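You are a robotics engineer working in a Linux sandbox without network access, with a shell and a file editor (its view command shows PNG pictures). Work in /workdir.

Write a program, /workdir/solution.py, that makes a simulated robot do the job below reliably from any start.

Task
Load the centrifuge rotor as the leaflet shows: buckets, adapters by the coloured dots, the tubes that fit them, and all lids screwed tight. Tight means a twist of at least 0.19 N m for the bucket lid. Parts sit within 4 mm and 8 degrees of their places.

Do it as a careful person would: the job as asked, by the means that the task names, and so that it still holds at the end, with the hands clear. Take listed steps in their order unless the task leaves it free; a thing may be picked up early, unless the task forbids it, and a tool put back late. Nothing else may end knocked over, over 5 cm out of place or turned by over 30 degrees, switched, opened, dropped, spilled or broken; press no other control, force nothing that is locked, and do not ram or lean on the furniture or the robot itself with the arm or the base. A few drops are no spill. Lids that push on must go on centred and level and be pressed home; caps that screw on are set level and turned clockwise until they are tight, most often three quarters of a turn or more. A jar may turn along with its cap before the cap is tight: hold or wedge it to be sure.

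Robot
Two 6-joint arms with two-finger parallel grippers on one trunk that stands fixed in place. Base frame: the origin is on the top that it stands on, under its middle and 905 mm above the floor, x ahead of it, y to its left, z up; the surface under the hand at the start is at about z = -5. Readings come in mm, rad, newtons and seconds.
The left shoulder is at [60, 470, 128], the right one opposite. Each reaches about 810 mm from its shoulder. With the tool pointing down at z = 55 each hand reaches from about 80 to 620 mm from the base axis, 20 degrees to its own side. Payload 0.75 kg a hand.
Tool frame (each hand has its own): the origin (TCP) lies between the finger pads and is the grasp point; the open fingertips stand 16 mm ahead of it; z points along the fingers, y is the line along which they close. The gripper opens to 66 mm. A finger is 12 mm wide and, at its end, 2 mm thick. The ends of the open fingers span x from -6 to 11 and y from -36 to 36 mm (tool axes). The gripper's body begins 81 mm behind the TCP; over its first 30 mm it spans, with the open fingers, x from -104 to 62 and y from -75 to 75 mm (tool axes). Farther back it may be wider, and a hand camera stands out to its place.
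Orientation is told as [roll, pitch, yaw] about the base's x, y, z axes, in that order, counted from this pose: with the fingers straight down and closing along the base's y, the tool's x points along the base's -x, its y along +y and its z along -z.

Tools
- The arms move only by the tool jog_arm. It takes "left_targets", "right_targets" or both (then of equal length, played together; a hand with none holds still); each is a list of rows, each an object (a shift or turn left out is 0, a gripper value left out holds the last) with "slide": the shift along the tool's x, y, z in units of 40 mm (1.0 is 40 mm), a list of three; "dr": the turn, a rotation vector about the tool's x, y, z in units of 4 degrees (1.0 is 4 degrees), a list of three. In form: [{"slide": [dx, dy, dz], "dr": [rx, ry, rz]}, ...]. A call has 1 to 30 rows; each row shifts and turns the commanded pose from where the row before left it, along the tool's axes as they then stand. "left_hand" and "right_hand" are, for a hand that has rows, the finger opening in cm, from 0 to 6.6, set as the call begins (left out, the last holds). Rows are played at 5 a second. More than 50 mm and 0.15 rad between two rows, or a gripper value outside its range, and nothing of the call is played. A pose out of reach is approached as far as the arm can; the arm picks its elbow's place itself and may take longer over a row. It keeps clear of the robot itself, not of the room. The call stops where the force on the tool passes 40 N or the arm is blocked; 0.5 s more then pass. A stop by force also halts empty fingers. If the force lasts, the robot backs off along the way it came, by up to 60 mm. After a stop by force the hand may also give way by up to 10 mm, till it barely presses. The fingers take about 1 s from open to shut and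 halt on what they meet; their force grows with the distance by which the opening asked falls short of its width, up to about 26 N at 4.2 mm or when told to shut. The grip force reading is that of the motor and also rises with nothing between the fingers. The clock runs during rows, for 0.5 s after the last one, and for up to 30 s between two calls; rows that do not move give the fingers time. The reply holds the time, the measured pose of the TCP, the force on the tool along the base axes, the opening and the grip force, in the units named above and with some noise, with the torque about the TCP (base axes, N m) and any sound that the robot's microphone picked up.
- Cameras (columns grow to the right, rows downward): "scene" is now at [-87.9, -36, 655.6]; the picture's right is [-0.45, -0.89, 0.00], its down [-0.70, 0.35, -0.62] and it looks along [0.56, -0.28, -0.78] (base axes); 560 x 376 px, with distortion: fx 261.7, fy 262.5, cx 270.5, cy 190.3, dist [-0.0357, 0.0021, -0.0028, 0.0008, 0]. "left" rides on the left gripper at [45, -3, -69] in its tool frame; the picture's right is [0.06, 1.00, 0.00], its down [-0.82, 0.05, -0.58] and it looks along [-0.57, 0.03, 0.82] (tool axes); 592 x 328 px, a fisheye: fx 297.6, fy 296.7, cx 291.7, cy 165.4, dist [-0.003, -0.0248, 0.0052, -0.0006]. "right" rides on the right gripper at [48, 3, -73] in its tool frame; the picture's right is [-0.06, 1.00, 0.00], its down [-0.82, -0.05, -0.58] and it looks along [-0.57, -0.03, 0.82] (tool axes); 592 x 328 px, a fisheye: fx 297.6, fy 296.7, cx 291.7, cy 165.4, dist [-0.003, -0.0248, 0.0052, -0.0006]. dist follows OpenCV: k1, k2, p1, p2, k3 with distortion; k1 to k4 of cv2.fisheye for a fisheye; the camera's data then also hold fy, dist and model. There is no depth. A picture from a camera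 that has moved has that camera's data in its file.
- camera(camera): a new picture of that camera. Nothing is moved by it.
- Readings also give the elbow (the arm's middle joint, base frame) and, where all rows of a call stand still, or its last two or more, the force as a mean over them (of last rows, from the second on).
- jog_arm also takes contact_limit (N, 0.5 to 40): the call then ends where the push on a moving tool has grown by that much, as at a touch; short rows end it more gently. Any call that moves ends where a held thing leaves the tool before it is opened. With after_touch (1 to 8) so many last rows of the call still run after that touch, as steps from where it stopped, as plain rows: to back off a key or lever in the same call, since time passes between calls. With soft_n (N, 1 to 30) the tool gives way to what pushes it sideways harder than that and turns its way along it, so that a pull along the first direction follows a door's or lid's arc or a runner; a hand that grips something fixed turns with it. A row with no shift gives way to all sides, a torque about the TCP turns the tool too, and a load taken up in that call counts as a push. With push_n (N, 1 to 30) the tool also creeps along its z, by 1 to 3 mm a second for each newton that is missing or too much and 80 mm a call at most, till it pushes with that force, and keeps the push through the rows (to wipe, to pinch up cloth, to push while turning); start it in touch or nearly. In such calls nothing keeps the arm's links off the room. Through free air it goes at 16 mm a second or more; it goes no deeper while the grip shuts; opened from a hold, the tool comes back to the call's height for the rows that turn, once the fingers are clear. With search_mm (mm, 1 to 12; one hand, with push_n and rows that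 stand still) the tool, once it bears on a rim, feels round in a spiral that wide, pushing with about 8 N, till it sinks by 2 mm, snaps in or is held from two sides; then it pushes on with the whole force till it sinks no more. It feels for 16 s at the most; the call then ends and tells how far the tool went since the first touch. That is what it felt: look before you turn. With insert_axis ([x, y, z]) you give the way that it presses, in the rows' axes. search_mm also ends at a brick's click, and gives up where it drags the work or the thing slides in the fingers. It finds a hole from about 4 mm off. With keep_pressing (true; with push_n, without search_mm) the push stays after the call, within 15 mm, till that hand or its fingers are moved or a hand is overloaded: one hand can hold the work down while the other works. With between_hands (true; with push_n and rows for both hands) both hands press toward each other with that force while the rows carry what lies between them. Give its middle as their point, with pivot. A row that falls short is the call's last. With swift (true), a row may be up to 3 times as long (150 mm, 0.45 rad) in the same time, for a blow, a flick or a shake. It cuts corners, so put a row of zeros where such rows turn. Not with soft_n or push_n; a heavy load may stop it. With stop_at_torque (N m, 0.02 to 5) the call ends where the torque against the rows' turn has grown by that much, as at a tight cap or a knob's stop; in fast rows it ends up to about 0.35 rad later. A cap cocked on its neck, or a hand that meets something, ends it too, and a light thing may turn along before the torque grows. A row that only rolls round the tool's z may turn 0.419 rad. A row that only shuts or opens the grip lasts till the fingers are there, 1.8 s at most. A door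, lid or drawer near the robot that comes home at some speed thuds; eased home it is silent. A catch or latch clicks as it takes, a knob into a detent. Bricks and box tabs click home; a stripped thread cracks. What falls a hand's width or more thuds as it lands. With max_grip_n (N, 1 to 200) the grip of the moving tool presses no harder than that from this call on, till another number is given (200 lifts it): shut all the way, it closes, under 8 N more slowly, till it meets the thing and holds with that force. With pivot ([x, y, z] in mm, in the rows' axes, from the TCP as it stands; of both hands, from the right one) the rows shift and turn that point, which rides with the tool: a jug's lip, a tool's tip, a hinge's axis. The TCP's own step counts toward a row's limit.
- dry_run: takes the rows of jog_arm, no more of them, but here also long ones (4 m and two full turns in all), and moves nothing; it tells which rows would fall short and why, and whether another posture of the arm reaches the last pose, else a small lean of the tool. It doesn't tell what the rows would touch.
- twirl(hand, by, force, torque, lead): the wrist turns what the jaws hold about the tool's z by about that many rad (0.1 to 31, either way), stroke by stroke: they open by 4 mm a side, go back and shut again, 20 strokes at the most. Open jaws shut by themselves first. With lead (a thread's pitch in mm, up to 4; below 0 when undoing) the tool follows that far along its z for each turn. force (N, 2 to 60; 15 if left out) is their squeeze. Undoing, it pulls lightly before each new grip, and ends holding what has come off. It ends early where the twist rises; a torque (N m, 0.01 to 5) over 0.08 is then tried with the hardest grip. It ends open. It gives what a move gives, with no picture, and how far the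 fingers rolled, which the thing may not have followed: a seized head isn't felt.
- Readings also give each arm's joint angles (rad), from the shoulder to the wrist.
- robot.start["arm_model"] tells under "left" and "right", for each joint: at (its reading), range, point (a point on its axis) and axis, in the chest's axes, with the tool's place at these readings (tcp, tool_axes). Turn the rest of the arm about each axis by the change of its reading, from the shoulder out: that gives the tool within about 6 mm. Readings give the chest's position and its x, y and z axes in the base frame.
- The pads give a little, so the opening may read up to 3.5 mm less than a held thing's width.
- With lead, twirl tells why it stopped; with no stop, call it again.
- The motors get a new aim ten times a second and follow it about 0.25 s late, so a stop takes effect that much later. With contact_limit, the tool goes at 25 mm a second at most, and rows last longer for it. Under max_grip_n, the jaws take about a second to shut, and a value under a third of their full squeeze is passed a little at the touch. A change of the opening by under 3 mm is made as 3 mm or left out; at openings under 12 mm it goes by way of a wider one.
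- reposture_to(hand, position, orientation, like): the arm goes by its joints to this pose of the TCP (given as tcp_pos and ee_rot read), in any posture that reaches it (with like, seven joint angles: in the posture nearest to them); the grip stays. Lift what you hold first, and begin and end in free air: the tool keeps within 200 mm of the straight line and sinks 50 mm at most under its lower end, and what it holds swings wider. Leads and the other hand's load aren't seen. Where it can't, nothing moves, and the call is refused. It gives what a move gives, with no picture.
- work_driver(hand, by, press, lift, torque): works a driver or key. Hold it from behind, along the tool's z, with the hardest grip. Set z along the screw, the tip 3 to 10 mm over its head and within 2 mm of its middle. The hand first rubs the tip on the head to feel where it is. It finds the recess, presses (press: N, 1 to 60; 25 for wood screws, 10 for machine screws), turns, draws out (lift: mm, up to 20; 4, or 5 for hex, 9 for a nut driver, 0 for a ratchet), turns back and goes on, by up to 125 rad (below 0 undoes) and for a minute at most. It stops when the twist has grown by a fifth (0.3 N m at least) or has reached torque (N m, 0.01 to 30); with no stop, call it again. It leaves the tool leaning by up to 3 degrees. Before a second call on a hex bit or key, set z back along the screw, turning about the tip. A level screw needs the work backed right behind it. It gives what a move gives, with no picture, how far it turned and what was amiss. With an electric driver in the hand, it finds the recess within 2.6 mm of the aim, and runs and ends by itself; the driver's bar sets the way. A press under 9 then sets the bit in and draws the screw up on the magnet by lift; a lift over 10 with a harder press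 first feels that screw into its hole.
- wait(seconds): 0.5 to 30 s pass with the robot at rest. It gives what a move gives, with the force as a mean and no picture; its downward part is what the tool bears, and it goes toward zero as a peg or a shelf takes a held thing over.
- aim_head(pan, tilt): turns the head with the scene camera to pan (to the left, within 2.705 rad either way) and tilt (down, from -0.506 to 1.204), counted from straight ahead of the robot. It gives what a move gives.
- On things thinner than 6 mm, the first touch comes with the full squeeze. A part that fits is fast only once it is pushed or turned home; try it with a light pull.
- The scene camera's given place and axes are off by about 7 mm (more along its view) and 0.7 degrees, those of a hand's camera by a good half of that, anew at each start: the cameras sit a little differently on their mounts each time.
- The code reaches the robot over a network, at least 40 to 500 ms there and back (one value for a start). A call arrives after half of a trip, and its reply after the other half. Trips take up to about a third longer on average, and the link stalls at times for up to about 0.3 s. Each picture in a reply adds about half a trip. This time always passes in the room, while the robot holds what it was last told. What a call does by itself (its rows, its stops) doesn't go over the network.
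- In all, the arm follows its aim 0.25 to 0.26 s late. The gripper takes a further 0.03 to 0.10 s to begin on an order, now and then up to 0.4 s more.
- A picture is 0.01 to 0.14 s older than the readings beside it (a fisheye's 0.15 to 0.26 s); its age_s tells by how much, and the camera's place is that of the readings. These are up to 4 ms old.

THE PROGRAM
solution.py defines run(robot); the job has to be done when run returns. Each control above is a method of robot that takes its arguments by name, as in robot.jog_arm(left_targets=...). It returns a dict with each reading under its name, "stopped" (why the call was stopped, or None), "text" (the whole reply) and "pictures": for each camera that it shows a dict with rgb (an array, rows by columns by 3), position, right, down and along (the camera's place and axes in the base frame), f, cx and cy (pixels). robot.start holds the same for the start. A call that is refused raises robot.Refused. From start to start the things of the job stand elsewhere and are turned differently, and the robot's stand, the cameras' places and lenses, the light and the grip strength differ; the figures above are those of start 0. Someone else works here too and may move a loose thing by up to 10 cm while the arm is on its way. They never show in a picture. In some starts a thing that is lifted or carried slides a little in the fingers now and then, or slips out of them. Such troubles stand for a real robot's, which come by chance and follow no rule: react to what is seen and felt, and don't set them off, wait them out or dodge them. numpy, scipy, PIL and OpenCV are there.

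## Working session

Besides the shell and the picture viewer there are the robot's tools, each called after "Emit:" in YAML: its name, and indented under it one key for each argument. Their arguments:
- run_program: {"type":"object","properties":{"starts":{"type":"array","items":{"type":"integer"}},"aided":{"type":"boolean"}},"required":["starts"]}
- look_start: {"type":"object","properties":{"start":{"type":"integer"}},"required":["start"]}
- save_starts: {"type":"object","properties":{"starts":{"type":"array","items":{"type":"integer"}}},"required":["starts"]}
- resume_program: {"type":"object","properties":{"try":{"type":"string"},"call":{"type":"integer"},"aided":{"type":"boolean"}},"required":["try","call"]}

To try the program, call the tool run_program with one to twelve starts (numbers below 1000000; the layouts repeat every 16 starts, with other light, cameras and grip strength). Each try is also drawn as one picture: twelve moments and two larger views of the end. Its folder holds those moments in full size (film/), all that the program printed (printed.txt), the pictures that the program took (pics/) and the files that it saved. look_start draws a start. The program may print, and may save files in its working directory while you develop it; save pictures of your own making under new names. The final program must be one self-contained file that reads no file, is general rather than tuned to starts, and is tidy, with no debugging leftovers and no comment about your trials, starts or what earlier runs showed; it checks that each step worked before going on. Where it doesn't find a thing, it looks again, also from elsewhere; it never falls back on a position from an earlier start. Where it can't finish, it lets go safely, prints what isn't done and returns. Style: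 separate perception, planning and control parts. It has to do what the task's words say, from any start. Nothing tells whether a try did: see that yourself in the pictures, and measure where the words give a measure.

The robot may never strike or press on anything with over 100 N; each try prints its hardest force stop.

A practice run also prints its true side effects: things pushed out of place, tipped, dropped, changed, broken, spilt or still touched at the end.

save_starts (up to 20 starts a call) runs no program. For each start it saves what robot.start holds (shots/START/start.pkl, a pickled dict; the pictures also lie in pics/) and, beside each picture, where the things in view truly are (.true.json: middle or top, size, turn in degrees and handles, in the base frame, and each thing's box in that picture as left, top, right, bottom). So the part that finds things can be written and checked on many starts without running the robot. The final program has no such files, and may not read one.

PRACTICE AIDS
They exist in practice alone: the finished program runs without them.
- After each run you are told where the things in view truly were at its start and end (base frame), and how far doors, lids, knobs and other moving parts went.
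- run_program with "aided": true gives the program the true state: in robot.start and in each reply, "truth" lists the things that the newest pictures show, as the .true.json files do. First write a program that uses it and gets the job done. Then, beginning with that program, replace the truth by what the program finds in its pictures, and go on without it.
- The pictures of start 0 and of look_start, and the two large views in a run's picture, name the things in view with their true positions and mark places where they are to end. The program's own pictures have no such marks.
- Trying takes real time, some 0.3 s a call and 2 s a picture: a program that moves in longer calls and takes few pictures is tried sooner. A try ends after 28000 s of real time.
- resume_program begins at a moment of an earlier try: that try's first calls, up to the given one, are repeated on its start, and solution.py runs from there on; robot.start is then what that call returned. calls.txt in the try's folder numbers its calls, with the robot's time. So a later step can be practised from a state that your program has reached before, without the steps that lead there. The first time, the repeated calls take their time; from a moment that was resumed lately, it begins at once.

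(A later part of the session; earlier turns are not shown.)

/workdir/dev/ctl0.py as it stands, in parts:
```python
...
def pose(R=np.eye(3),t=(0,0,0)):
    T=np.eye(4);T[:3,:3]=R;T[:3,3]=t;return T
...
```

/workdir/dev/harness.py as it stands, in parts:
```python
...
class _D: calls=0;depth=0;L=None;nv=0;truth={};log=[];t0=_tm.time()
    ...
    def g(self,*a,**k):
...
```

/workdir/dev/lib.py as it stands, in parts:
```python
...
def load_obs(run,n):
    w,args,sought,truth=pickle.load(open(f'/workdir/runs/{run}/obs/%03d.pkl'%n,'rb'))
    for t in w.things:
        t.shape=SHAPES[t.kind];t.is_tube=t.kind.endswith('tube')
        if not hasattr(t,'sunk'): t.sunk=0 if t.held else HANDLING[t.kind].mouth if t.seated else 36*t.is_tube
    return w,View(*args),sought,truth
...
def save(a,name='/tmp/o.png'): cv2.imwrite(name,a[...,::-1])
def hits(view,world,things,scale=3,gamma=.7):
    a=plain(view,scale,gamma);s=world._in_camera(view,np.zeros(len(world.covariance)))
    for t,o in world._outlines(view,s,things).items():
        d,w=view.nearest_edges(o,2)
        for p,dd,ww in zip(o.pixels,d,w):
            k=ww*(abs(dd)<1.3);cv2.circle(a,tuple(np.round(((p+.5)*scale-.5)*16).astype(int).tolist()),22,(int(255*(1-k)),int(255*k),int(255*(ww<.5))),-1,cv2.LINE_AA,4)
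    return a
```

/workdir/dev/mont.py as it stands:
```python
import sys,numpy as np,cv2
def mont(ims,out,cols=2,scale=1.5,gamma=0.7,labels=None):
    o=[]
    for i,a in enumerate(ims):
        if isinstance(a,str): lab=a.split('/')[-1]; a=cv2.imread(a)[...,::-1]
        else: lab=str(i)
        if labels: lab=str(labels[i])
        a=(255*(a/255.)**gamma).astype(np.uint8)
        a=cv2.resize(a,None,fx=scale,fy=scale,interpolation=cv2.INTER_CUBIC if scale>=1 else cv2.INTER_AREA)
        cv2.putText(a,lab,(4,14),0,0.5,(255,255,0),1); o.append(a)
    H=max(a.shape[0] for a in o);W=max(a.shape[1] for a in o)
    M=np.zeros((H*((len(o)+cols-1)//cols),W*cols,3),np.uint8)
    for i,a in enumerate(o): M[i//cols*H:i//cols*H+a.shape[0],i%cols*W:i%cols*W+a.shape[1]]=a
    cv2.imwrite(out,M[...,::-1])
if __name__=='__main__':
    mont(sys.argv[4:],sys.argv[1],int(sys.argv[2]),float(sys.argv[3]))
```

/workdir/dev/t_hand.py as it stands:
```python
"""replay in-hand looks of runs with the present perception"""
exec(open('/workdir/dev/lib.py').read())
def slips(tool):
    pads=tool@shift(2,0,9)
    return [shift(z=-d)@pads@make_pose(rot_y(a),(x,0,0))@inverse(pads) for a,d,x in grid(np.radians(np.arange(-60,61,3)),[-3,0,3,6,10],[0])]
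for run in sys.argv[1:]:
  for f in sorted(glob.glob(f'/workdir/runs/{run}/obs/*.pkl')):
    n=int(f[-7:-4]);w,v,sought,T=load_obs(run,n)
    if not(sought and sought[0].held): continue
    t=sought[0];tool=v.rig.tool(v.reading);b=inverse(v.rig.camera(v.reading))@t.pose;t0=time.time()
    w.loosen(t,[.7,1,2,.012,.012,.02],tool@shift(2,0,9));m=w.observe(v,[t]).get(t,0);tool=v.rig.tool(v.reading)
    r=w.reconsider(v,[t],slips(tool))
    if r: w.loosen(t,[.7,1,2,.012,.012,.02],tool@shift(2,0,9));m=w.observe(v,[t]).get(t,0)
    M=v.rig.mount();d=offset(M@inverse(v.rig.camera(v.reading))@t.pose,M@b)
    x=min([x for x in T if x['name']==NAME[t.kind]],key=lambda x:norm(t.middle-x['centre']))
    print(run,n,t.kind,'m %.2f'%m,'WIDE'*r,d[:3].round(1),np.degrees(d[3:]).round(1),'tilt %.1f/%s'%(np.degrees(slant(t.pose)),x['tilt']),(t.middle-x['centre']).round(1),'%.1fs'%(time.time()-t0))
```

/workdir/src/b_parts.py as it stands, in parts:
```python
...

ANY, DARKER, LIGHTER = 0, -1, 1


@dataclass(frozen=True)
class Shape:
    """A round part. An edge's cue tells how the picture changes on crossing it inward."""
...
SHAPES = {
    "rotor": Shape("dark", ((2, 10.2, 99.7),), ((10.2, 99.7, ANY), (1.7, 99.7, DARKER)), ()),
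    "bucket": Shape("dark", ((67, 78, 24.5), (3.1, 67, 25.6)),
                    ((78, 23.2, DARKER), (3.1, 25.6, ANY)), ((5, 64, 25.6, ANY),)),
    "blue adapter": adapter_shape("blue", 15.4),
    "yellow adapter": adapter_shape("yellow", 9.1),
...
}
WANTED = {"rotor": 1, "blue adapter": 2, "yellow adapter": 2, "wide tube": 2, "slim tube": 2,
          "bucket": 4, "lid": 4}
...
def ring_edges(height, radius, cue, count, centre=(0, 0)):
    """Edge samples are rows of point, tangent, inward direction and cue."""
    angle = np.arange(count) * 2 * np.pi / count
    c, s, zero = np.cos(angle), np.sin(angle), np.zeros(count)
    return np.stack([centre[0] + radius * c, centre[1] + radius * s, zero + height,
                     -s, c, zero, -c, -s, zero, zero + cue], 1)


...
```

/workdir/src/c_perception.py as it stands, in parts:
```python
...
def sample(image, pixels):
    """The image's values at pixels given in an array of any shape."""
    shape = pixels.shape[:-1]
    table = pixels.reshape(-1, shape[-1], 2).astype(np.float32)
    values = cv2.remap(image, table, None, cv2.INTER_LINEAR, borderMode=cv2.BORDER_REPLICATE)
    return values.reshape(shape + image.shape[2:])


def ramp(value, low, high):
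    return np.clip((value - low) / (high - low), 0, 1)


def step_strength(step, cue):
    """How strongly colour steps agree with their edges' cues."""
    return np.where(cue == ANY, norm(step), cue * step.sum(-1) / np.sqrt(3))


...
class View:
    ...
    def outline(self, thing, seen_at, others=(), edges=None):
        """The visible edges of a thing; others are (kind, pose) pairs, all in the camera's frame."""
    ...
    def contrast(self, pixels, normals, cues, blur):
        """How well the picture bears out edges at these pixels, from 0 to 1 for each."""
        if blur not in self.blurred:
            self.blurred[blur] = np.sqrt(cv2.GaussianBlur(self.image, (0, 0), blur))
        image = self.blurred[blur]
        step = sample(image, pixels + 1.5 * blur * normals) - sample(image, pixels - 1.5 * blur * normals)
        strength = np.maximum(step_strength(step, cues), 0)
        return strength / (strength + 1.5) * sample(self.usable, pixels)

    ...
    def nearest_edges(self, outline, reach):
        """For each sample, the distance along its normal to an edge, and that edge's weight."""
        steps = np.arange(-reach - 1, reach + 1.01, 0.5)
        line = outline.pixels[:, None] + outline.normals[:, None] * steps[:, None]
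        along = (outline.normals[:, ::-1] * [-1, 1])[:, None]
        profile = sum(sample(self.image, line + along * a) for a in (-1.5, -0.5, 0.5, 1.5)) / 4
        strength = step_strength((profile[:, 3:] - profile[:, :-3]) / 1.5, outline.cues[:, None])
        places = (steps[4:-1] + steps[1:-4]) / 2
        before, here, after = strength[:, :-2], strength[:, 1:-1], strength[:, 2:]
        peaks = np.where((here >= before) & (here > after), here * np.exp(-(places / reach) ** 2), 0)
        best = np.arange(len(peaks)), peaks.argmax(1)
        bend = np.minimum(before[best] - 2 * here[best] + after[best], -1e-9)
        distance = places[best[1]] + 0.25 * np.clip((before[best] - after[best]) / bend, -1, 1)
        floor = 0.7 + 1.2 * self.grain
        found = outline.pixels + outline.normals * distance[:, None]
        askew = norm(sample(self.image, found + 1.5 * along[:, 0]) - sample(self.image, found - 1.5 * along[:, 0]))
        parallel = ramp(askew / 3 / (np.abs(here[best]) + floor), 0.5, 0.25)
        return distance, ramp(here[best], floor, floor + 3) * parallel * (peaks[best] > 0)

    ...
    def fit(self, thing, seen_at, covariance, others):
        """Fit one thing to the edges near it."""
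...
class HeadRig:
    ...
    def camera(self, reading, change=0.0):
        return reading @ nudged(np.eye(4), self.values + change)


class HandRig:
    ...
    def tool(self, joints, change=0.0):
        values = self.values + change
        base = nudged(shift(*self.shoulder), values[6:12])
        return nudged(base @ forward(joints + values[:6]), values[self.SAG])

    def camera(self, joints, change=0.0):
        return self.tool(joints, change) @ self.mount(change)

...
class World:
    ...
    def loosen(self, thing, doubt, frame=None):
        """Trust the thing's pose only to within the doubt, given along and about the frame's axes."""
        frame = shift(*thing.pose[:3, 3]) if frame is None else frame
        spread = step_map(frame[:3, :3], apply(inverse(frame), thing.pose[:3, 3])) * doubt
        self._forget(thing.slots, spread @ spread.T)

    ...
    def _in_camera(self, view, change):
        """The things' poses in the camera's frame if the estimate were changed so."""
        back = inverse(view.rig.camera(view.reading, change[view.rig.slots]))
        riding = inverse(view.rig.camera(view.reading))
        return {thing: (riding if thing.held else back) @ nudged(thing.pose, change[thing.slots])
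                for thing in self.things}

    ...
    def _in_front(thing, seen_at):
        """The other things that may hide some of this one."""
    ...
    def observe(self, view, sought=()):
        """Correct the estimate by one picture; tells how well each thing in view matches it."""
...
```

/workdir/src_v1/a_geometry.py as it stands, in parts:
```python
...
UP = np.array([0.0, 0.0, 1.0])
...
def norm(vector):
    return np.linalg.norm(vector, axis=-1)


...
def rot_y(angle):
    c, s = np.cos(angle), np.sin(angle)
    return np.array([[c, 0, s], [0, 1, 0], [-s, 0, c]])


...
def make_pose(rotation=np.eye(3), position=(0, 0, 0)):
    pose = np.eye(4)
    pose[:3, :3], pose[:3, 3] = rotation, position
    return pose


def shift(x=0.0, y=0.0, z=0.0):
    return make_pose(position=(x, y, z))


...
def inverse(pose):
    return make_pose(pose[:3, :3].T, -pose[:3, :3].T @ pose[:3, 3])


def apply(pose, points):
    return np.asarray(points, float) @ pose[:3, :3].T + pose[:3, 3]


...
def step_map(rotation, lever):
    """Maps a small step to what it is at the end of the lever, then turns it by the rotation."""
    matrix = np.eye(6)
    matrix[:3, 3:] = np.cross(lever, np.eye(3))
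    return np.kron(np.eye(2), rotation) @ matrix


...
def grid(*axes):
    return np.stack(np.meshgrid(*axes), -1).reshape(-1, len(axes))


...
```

View /tmp/o.png

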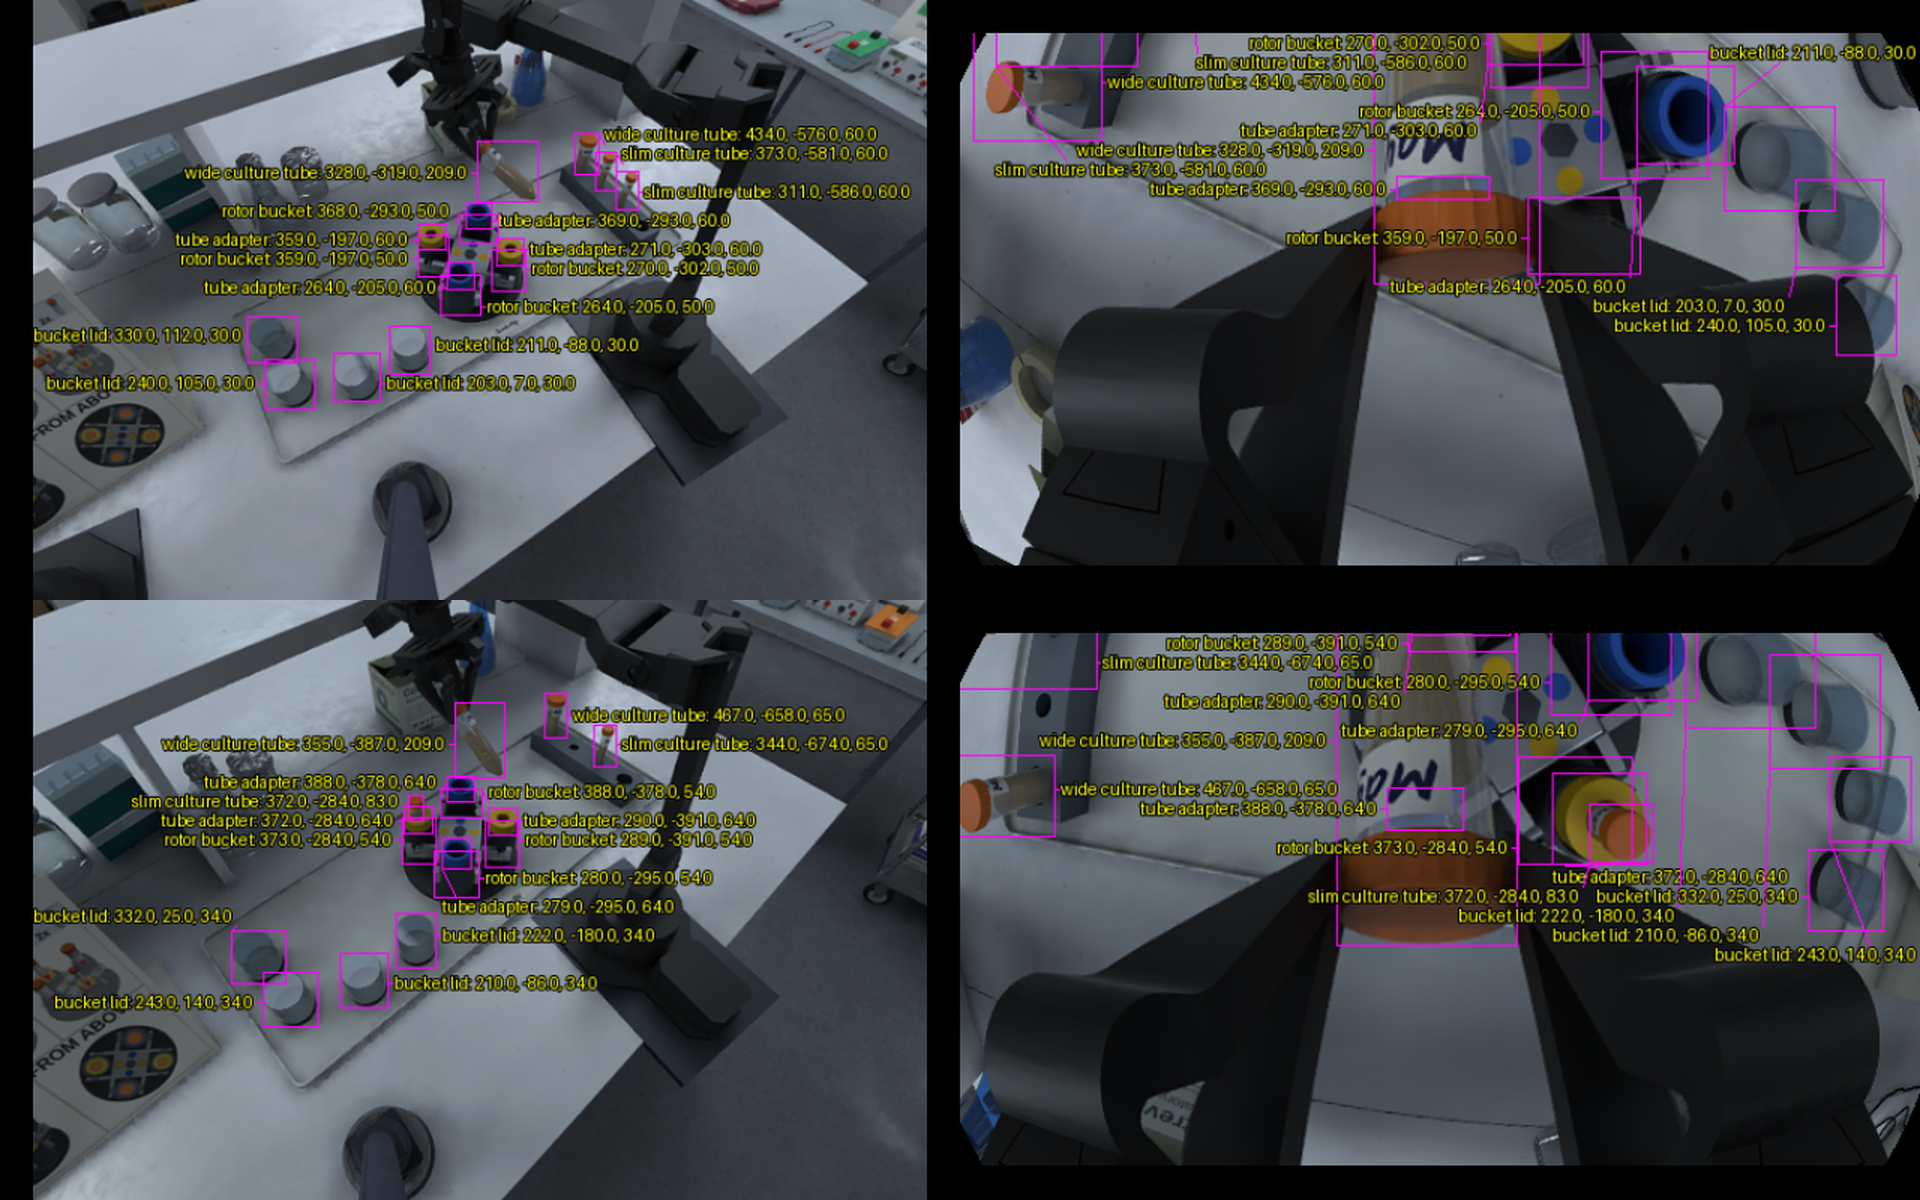

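```bash
cd /workdir && cat > dev/ringfit.py <<'E'
exec(open('/workdir/dev/lib.py').read())
def ringmap(cases,zs,rs,cue,sig=.6):
    S=np.zeros((len(zs),len(rs)));N=S.copy()
    for v,t,s,others in cases:
        for i,z in enumerate(zs):
            for j,r in enumerate(rs):
                o=v.outline(t,s,others,ring_edges(z,r,cue,48))
                if len(o.cues): d,w=v.nearest_edges(o,2);S[i,j]+=np.sum(w*np.exp(-d*d/2/sig**2));N[i,j]+=len(d)
    print('r    ',np.array(rs).round(1))
    for z,a,n in zip(zs,S,N): print('%5.1f'%z,(a/(n+1e-9)).round(2))
def collect(runs,kind,test,fit=True):
    out=[]
    for run in runs:
        for f in sorted(glob.glob(f'/workdir/runs/{run}/obs/*.pkl')):
            w,v,sought,T=load_obs(run,int(f[-7:-4]))
            if sought and sought[0].kind==kind and test(sought[0]):
                t=sought[0]
                if fit: w.observe(v,[t])
                s=w._in_camera(v,np.zeros(len(w.covariance)));out.append((v,t,s[t],w._in_front(t,s)))
    return out
E
cat > /tmp/t3.py <<'E'
exec(open('/workdir/dev/ringfit.py').read())
for k,b in (('blue adapter',15),('yellow adapter',8.8)):
    s=SHAPES[k];SHAPES[k]=Shape(s.colour,((3,84,21.5),),(s.rings[0],s.rings[2]),s.walls)
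    C=collect(['013_start0','013_start3'],k,lambda t:t.held)
    ringmap(C,np.arange(85,90.1,1),b+np.arange(-.6,.61,.2),DARKER);ringmap(C,[89,90,91],b+2+np.arange(-.6,.61,.2),DARKER)
E
python3 /tmp/t3.py
```

```text
r     [14.4 14.6 14.8 15.  15.2 15.4 15.6]
 85.0 [0.15 0.19 0.22 0.2  0.17 0.16 0.16]
 86.0 [0.17 0.15 0.16 0.22 0.26 0.27 0.27]
 87.0 [0.33 0.31 0.26 0.27 0.34 0.44 0.46]
 88.0 [0.29 0.66 0.82 0.54 0.22 0.06 0.05]
 89.0 [0.37 0.34 0.32 0.31 0.24 0.11 0.03]
 90.0 [0.15 0.14 0.13 0.14 0.17 0.2  0.18]
r     [16.4 16.6 16.8 17.  17.2 17.4 17.6]
 89.0 [0.24 0.23 0.16 0.13 0.19 0.27 0.31]
 90.0 [0.18 0.44 0.61 0.48 0.22 0.07 0.02]
 91.0 [0.27 0.17 0.16 0.22 0.22 0.12 0.04]
r     [8.2 8.4 8.6 8.8 9.  9.2 9.4]
 85.0 [0.15 0.17 0.18 0.16 0.14 0.14 0.13]
 86.0 [0.19 0.16 0.15 0.18 0.21 0.23 0.22]
 87.0 [0.29 0.33 0.28 0.25 0.3  0.38 0.42]
 88.0 [0.11 0.34 0.65 0.74 0.49 0.21 0.09]
 89.0 [0.36 0.35 0.32 0.31 0.32 0.29 0.17]
 90.0 [0.15 0.14 0.13 0.13 0.14 0.16 0.2 ]
r     [10.2 10.4 10.6 10.8 11.  11.2 11.4]
 89.0 [0.17 0.23 0.22 0.18 0.19 0.25 0.3 ]
 90.0 [0.1  0.24 0.46 0.57 0.44 0.23 0.09]
 91.0 [0.47 0.4  0.27 0.21 0.22 0.2  0.12]
```

```bash
cd /workdir && cat > dev/ed.py <<'E'
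def sub(f,a,b,n=1):
    f={'a':'a_geometry','b':'b_parts','c':'c_perception','d':'d_planning','e':'e_control','f':'f_job'}.get(f,f);f=f if '/' in f else f'/workdir/src/{f}.py'
    s=open(f).read();assert s.count(a)>=1,(f,a);assert n!=1 or s.count(a)==1,('many',f,a);open(f,'w').write(s.replace(a,b))
def cut(f,a,b,new):
    """replace from the start of a up to (not including) b"""
    f={'a':'a_geometry','b':'b_parts','c':'c_perception','d':'d_planning','e':'e_control','f':'f_job'}.get(f,f);f=f if '/' in f else f'/workdir/src/{f}.py'
    s=open(f).read();i=s.index(a);j=s.index(b,i+1) if b else len(s);open(f,'w').write(s[:i]+new+s[j:])
E
python3 - <<'E'
exec(open('/workdir/dev/ed.py').read())
cut('b','ANY, DARKER, LIGHTER','WANTED =','''ANY, DARKER, LIGHTER, PALE = 0, -1, 1, 2


@dataclass(frozen=True)
class Shape:
    """A round part. An edge's cue tells what the picture turns to on crossing it inward."""
    colour: str
    height: float
    barrels: tuple      # (bottom, top, radius); the first has the colour and is gripped
    rings: tuple        # round edges: (height, radius, cue)
    walls: tuple        # side outlines: (bottom, top, radius, cue)

    @property
    def radius(self):
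        return self.barrels[0][2]


def adapter_shape(colour, bore):
    return Shape(colour, 90, ((3, 88.2, 21.5),),
                 ((90, 21.5, ANY), (88, bore, DARKER), (2.6, 21.3, ANY)), ((4, 88, 21.5, ANY),))


def tube_shape(cap, body, cone):
    return Shape("orange", 114.5, ((104, 114.5, cap), (cone, 104, body), (0, cone, body / 2)),
                 ((114.5, cap, ANY), (104, cap, ANY), (cone, body, PALE)), ((cone + 5, 100, body, PALE),))


SHAPES = {
    "rotor": Shape("dark", 10.2, ((2, 10.2, 99.7),), ((10.2, 99.7, ANY), (1.7, 99.7, DARKER)), ()),
    "bucket": Shape("dark", 78, ((67, 78, 24.5), (3.1, 67, 25.6)),
                    ((78, 23.2, DARKER), (3.1, 25.6, ANY)), ((5, 64, 25.6, ANY),)),
    "blue adapter": adapter_shape("blue", 14.75),
    "yellow adapter": adapter_shape("yellow", 8.75),
    "wide tube": tube_shape(16.8, 13.8, 18),
    "slim tube": tube_shape(10.8, 7.8, 18),
    "lid": Shape("pale", 61.2, ((11.4, 61.2, 27.2), (0, 11.4, 28.6)),
                 ((61.2, 27.2, ANY), (0, 28.6, DARKER), (11.4, 28.6, LIGHTER)),
                 ((14, 60, 27.2, ANY),)),
}
''')
cut('c','def step_strength','@dataclass','''def step_strength(outer, inner, cue):
    """How strongly the colours on both sides of edges agree with their cues."""
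    step = inner - outer
    either_way = norm(step) * np.where(cue == PALE, ramp(inner.mean(-1), 45, 65), 1)
    return np.where(np.abs(cue) == 1, cue * step.sum(-1) / np.sqrt(3), either_way)


''')
cut('c','        if blur not in self.blurred:','        return strength / (strength','''        if blur not in self.blurred:
            self.blurred[blur] = cv2.GaussianBlur(self.image, (0, 0), blur)
        outer, inner = (sample(self.blurred[blur], pixels + way * blur * normals) for way in (-1.5, 1.5))
        strength = np.maximum(step_strength(outer, inner, cues), 0) / np.sqrt(2 * (outer + inner).mean(-1) + 1)
''')
sub('c','step_strength((profile[:, 3:] - profile[:, :-3]) / 1.5, outline.cues[:, None])','step_strength(profile[:, :-3], profile[:, 3:], outline.cues[:, None]) / 1.5')
E
cat > /tmp/t3.py <<'E'
exec(open('/workdir/dev/ringfit.py').read())
for r,n in [('013_start0',67),('013_start3',69),('013_start3',75)]:
    w,v,sought,T=load_obs(r,n);t=sought[0];print('prior tilt',np.degrees(t.pose[:2,2]));t.pose=make_pose(np.eye(3),t.top-UP*114.5);s=w._in_camera(v,np.zeros(len(w.covariance)))[t]
    for z in (10,14,18,22):
        o=v.outline(t,s,[],ring_edges(z,t.shape.barrels[1][2],LIGHTER,30));d,wt=v.nearest_edges(o,3);print(r,n,z,d)
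    p=o.pixels[len(d)//2];print(sample(v.image,p+np.c_[np.zeros(24),np.arange(-16,8)]).mean(1).round())
E
python3 /tmp/t3.py; python3 dev/t_hand.py 013_start0 013_start3 | grep tube
```

```text
prior tilt [ 0.97 -0.64]
013_start0 67 10 [ 0.27 -0.01 -0.43 -0.29  0.06  0.4   0.44  0.42  0.39  0.18  0.02 -0.07  0.3   0.28]
013_start0 67 14 [ 0.31 -0.16 -0.9  -1.09 -0.85 -0.6  -0.63 -0.63 -0.57 -0.64 -0.58 -0.22  0.29 -0.11]
013_start0 67 18 [ 0.36 -0.29 -1.24 -1.85 -1.82 -1.67 -1.71 -1.67 -1.59 -1.44 -1.19 -0.49  0.38 -0.09]
013_start0 67 22 [ 0.44 -0.28 -1.56 -2.61 -2.8  -2.77 -2.88 -2.78 -2.58 -2.28 -1.75 -0.59  0.38  0.2 ]
[60. 60. 61. 60. 56. 45. 32. 24. 21. 21. 20. 20. 25. 38. 50. 58. 64. 66. 67. 68. 68. 69. 68. 66.]
prior tilt [ 0.94 -0.42]
013_start3 69 10 [-3.   -3.    1.38  1.22  1.41  1.85  2.1   2.11  2.17  2.06  1.85  1.58  1.28  1.17  1.72  2.2   2.22]
013_start3 69 14 [-3.   -3.    0.94  0.62  0.42  0.6   0.76  0.73  0.74  0.66  0.5   0.34  0.25  0.66  1.78  2.36  1.85]
013_start3 69 18 [-3.   -3.   -3.   -0.02 -0.43 -0.65 -0.63 -0.72 -0.76 -0.82 -0.83 -0.85 -0.61  0.62  2.31  2.35  1.85]
013_start3 69 22 [-3.   -2.84 -3.   -0.38 -1.18 -1.85 -2.03 -2.23 -2.31 -2.37 -2.23 -2.07 -1.38  1.38  2.24  2.06  1.06]
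[79. 69. 44. 18.  5.  1.  1.  1.  1.  1.  1.  4. 11. 28. 53. 72. 78. 79. 79. 79. 79. 79. 78. 78.]
prior tilt [-0.15  0.12]
013_start3 75 10 [ 1.46  1.14  0.75  1.47  1.81  2.43  2.78 -2.03  2.94  2.82  2.51  2.03  1.65  2.37  1.49]
013_start3 75 14 [1.93 1.29 0.14 0.58 0.68 1.14 1.44 1.68 1.62 1.6  1.44 1.22 1.35 2.62 1.17]
013_start3 75 18 [-0.94  1.28 -0.1  -0.36 -0.4  -0.22  0.12  0.28  0.29  0.32  0.45  0.5   1.29  2.34  0.46]
013_start3 75 22 [-0.63  1.37 -0.01 -1.31 -1.56 -1.65 -1.35 -1.19 -1.15 -0.9  -0.56 -0.11  1.85  1.92  0.53]
[55. 51. 41. 28. 19. 17. 19. 18. 16. 15. 16. 17. 16. 16. 26. 47. 66. 72. 72. 71. 70. 69. 71. 71.]
013_start0 67 wide tube m 0.75  [-1.5  0.3 -0.5] [-0.2 -0.9  0. ] tilt 0.3/0 [15.5 -1.7  0.9] 0.2s
013_start0 68 wide tube m 0.83 WIDE [17.  -1.   0.9] [0.5 9.1 0.3] tilt 8.8/9 [13.1 -0.6  2.8] 0.5s
013_start0 69 wide tube m 0.82 WIDE [19.6  0.1  2.2] [ 0.  10.8 -0. ] tilt 10.3/11 [13.6 -0.7  2.7] 0.4s
013_start0 70 wide tube m 0.63  [-0.6 -1.7  0.3] [ 0.7 -0.2  0.5] tilt 1.3/16 [26.2  5.4 -0.7] 0.3s
013_start0 71 wide tube m 0.25  [0. 0. 0.] [0. 0. 0.] tilt 0.4/47 [ 44.1  19.6 -15.3] 0.3s
013_start3 69 slim tube m 0.73  [-1.7 -0.4  0. ] [ 0.6 -0.8  0. ] tilt 0.7/1 [-1.1  3.  -3.5] 0.2s
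013_start3 70 slim tube m 0.67  [ 1.7 -2.2 -0.1] [1.2 0.8 0.3] tilt 1.2/4 [ 1.1  3.9 -3.4] 0.3s
013_start3 71 slim tube m 0.67  [-1.4 -0.4 -0.3] [ 0.3 -0.8  0. ] tilt 1.5/3 [ 1.  4. -3.] 0.3s
013_start3 75 wide tube m 0.84  [-0.4  0.   0.1] [ 0.3 -0.1  0. ] tilt 0.4/0 [-1.6  2.7 -3.3] 0.2s
013_start3 76 wide tube m 0.72  [-1.3 -1.2 -0.6] [ 0.7 -0.8  0.4] tilt 1.3/13 [ 8.6  6.4 -4.4] 0.3s
013_start3 77 wide tube m 0.19  [ 0. -0.  0.] [ 0. -0. -0.] tilt 0.6/47 [ 30.8  14.  -20.1] 0.3s
013_start3 78 wide tube m 0.26  [ 0. -0.  0.] [ 0. -0. -0.] tilt 0.6/47 [ 29.   13.4 -23.8] 0.3s
013_start3 79 wide tube m 0.24  [ 0. -0.  0.] [ 0.  0. -0.] tilt 0.6/48 [ 28.6  14.3 -23.6] 0.3s
013_start3 80 wide tube m 0.31  [-0.1  0.2  0. ] [-0.1  0.  -0. ] tilt 0.3/50 [ 28.8  14.4 -24.2] 0.3s
```

```bash
cd /workdir && python3 - <<'E'
exec(open('/workdir/dev/ed.py').read())
sub('b','13.8, 18)','13.8, 15)');sub('b','7.8, 18)','7.8, 15.5)');sub('c','45, 65), 1)','30, 50), 1)')
E
cat > /tmp/t3.py <<'E'
exec(open('/workdir/dev/lib.py').read())
R=[]
for r,n in [('013_start0',70),('013_start0',71),('013_start3',70),('013_start3',76)]:
    w,v,sought,T=load_obs(r,n);t=sought[0];tool=v.rig.tool(v.reading);w.loosen(t,[.7,1,2,.012,.012,.02],tool@shift(2,0,9));w.observe(v,sought);tool=v.rig.tool(v.reading)
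    pads=tool@shift(2,0,9);G=grid(np.radians(np.arange(-60,61,3)),[-3,0,3,6,10],[-2,0,2]);cam=v.rig.camera(v.reading)
    print('in hand',apply(inverse(tool),t.top),np.degrees((inverse(tool)@t.pose)[:2,2]))
    gs=[inverse(cam)@shift(z=-d)@pads@make_pose(rot_y(a),(x,0,0))@inverse(pads)@t.pose for a,d,x in G]
    O=[v.outline(t,g) for g in gs];sc=np.array([np.sum(v.contrast(o.pixels,o.normals,o.cues,2.)-.2) for o in O])
    def fitted(g):
        f=step_map(g[:3,:3],-UP*114)*[1.5,1.5,2,.02,.02,.02];return v.fit(t,g,f@f.T,[])
    F=[fitted(g) for g in gs];su=np.array([f.support for f in F]);print('now',fitted(inverse(cam)@t.pose).support)
    for i in list(np.argsort(-sc)[:3])+list(np.argsort(-su)[:3]): print(np.degrees(G[i,0]).round(),G[i,1:],'score %.1f rank %d support %.1f n %d'%(sc[i],(sc>sc[i]).sum(),su[i],F[i].count))
    t.pose=cam@F[su.argmax()].seen_at;R.append(hits(v,w,[t],3.2)[0:760,720:1200])
save(np.hstack(R))
E
python3 /tmp/t3.py
```

```text
in hand [4.99 0.04 3.37] [13.24  1.81]
now 10.856744479677918
6.0 [0. 0.] score 29.4 rank 0 support -0.4 n 65
30.0 [-3.  0.] score 28.5 rank 1 support 9.5 n 64
6.0 [3. 0.] score 28.2 rank 2 support -4.3 n 65
15.0 [-3.  2.] score 26.5 rank 9 support 17.5 n 70
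18.0 [ 0. -2.] score 23.7 rank 35 support 16.6 n 73
-3.0 [ 0. -2.] score 15.3 rank 195 support 13.5 n 37
in hand [4.96 0.1  3.46] [13.12  0.79]
now -9.415419659484133
12.0 [10.  0.] score 29.1 rank 0 support -10.3 n 72
12.0 [6. 0.] score 27.7 rank 1 support -7.7 n 70
12.0 [10. -2.] score 27.6 rank 2 support -14.4 n 74
42.0 [ 6. -2.] score 18.6 rank 105 support 19.0 n 52
48.0 [ 3. -2.] score 19.2 rank 91 support 18.7 n 48
45.0 [ 3. -2.] score 19.6 rank 77 support 18.7 n 48
in hand [3.48 0.02 4.36] [2.13 0.64]
now 21.83355403292358
0.0 [0. 0.] score 28.1 rank 0 support 21.8 n 63
3.0 [ 3. -2.] score 27.4 rank 1 support 23.1 n 63
9.0 [ 3. -2.] score 26.9 rank 2 support 4.5 n 64
3.0 [-3.  0.] score 22.0 rank 32 support 23.9 n 63
3.0 [ 3. -2.] score 27.4 rank 1 support 23.1 n 63
3.0 [ 0. -2.] score 25.4 rank 5 support 22.7 n 63
in hand [4.36 0.36 2.56] [13.97  1.32]
now 15.7877428355101
18.0 [-3.  0.] score 29.9 rank 0 support 13.3 n 71
15.0 [ 3. -2.] score 29.5 rank 1 support 18.5 n 71
18.0 [0. 0.] score 29.0 rank 2 support 5.8 n 71
12.0 [ 0. -2.] score 23.1 rank 39 support 21.3 n 70
12.0 [-3.  0.] score 27.2 rank 7 support 21.0 n 69
15.0 [0. 0.] score 27.1 rank 9 support 20.9 n 69
```

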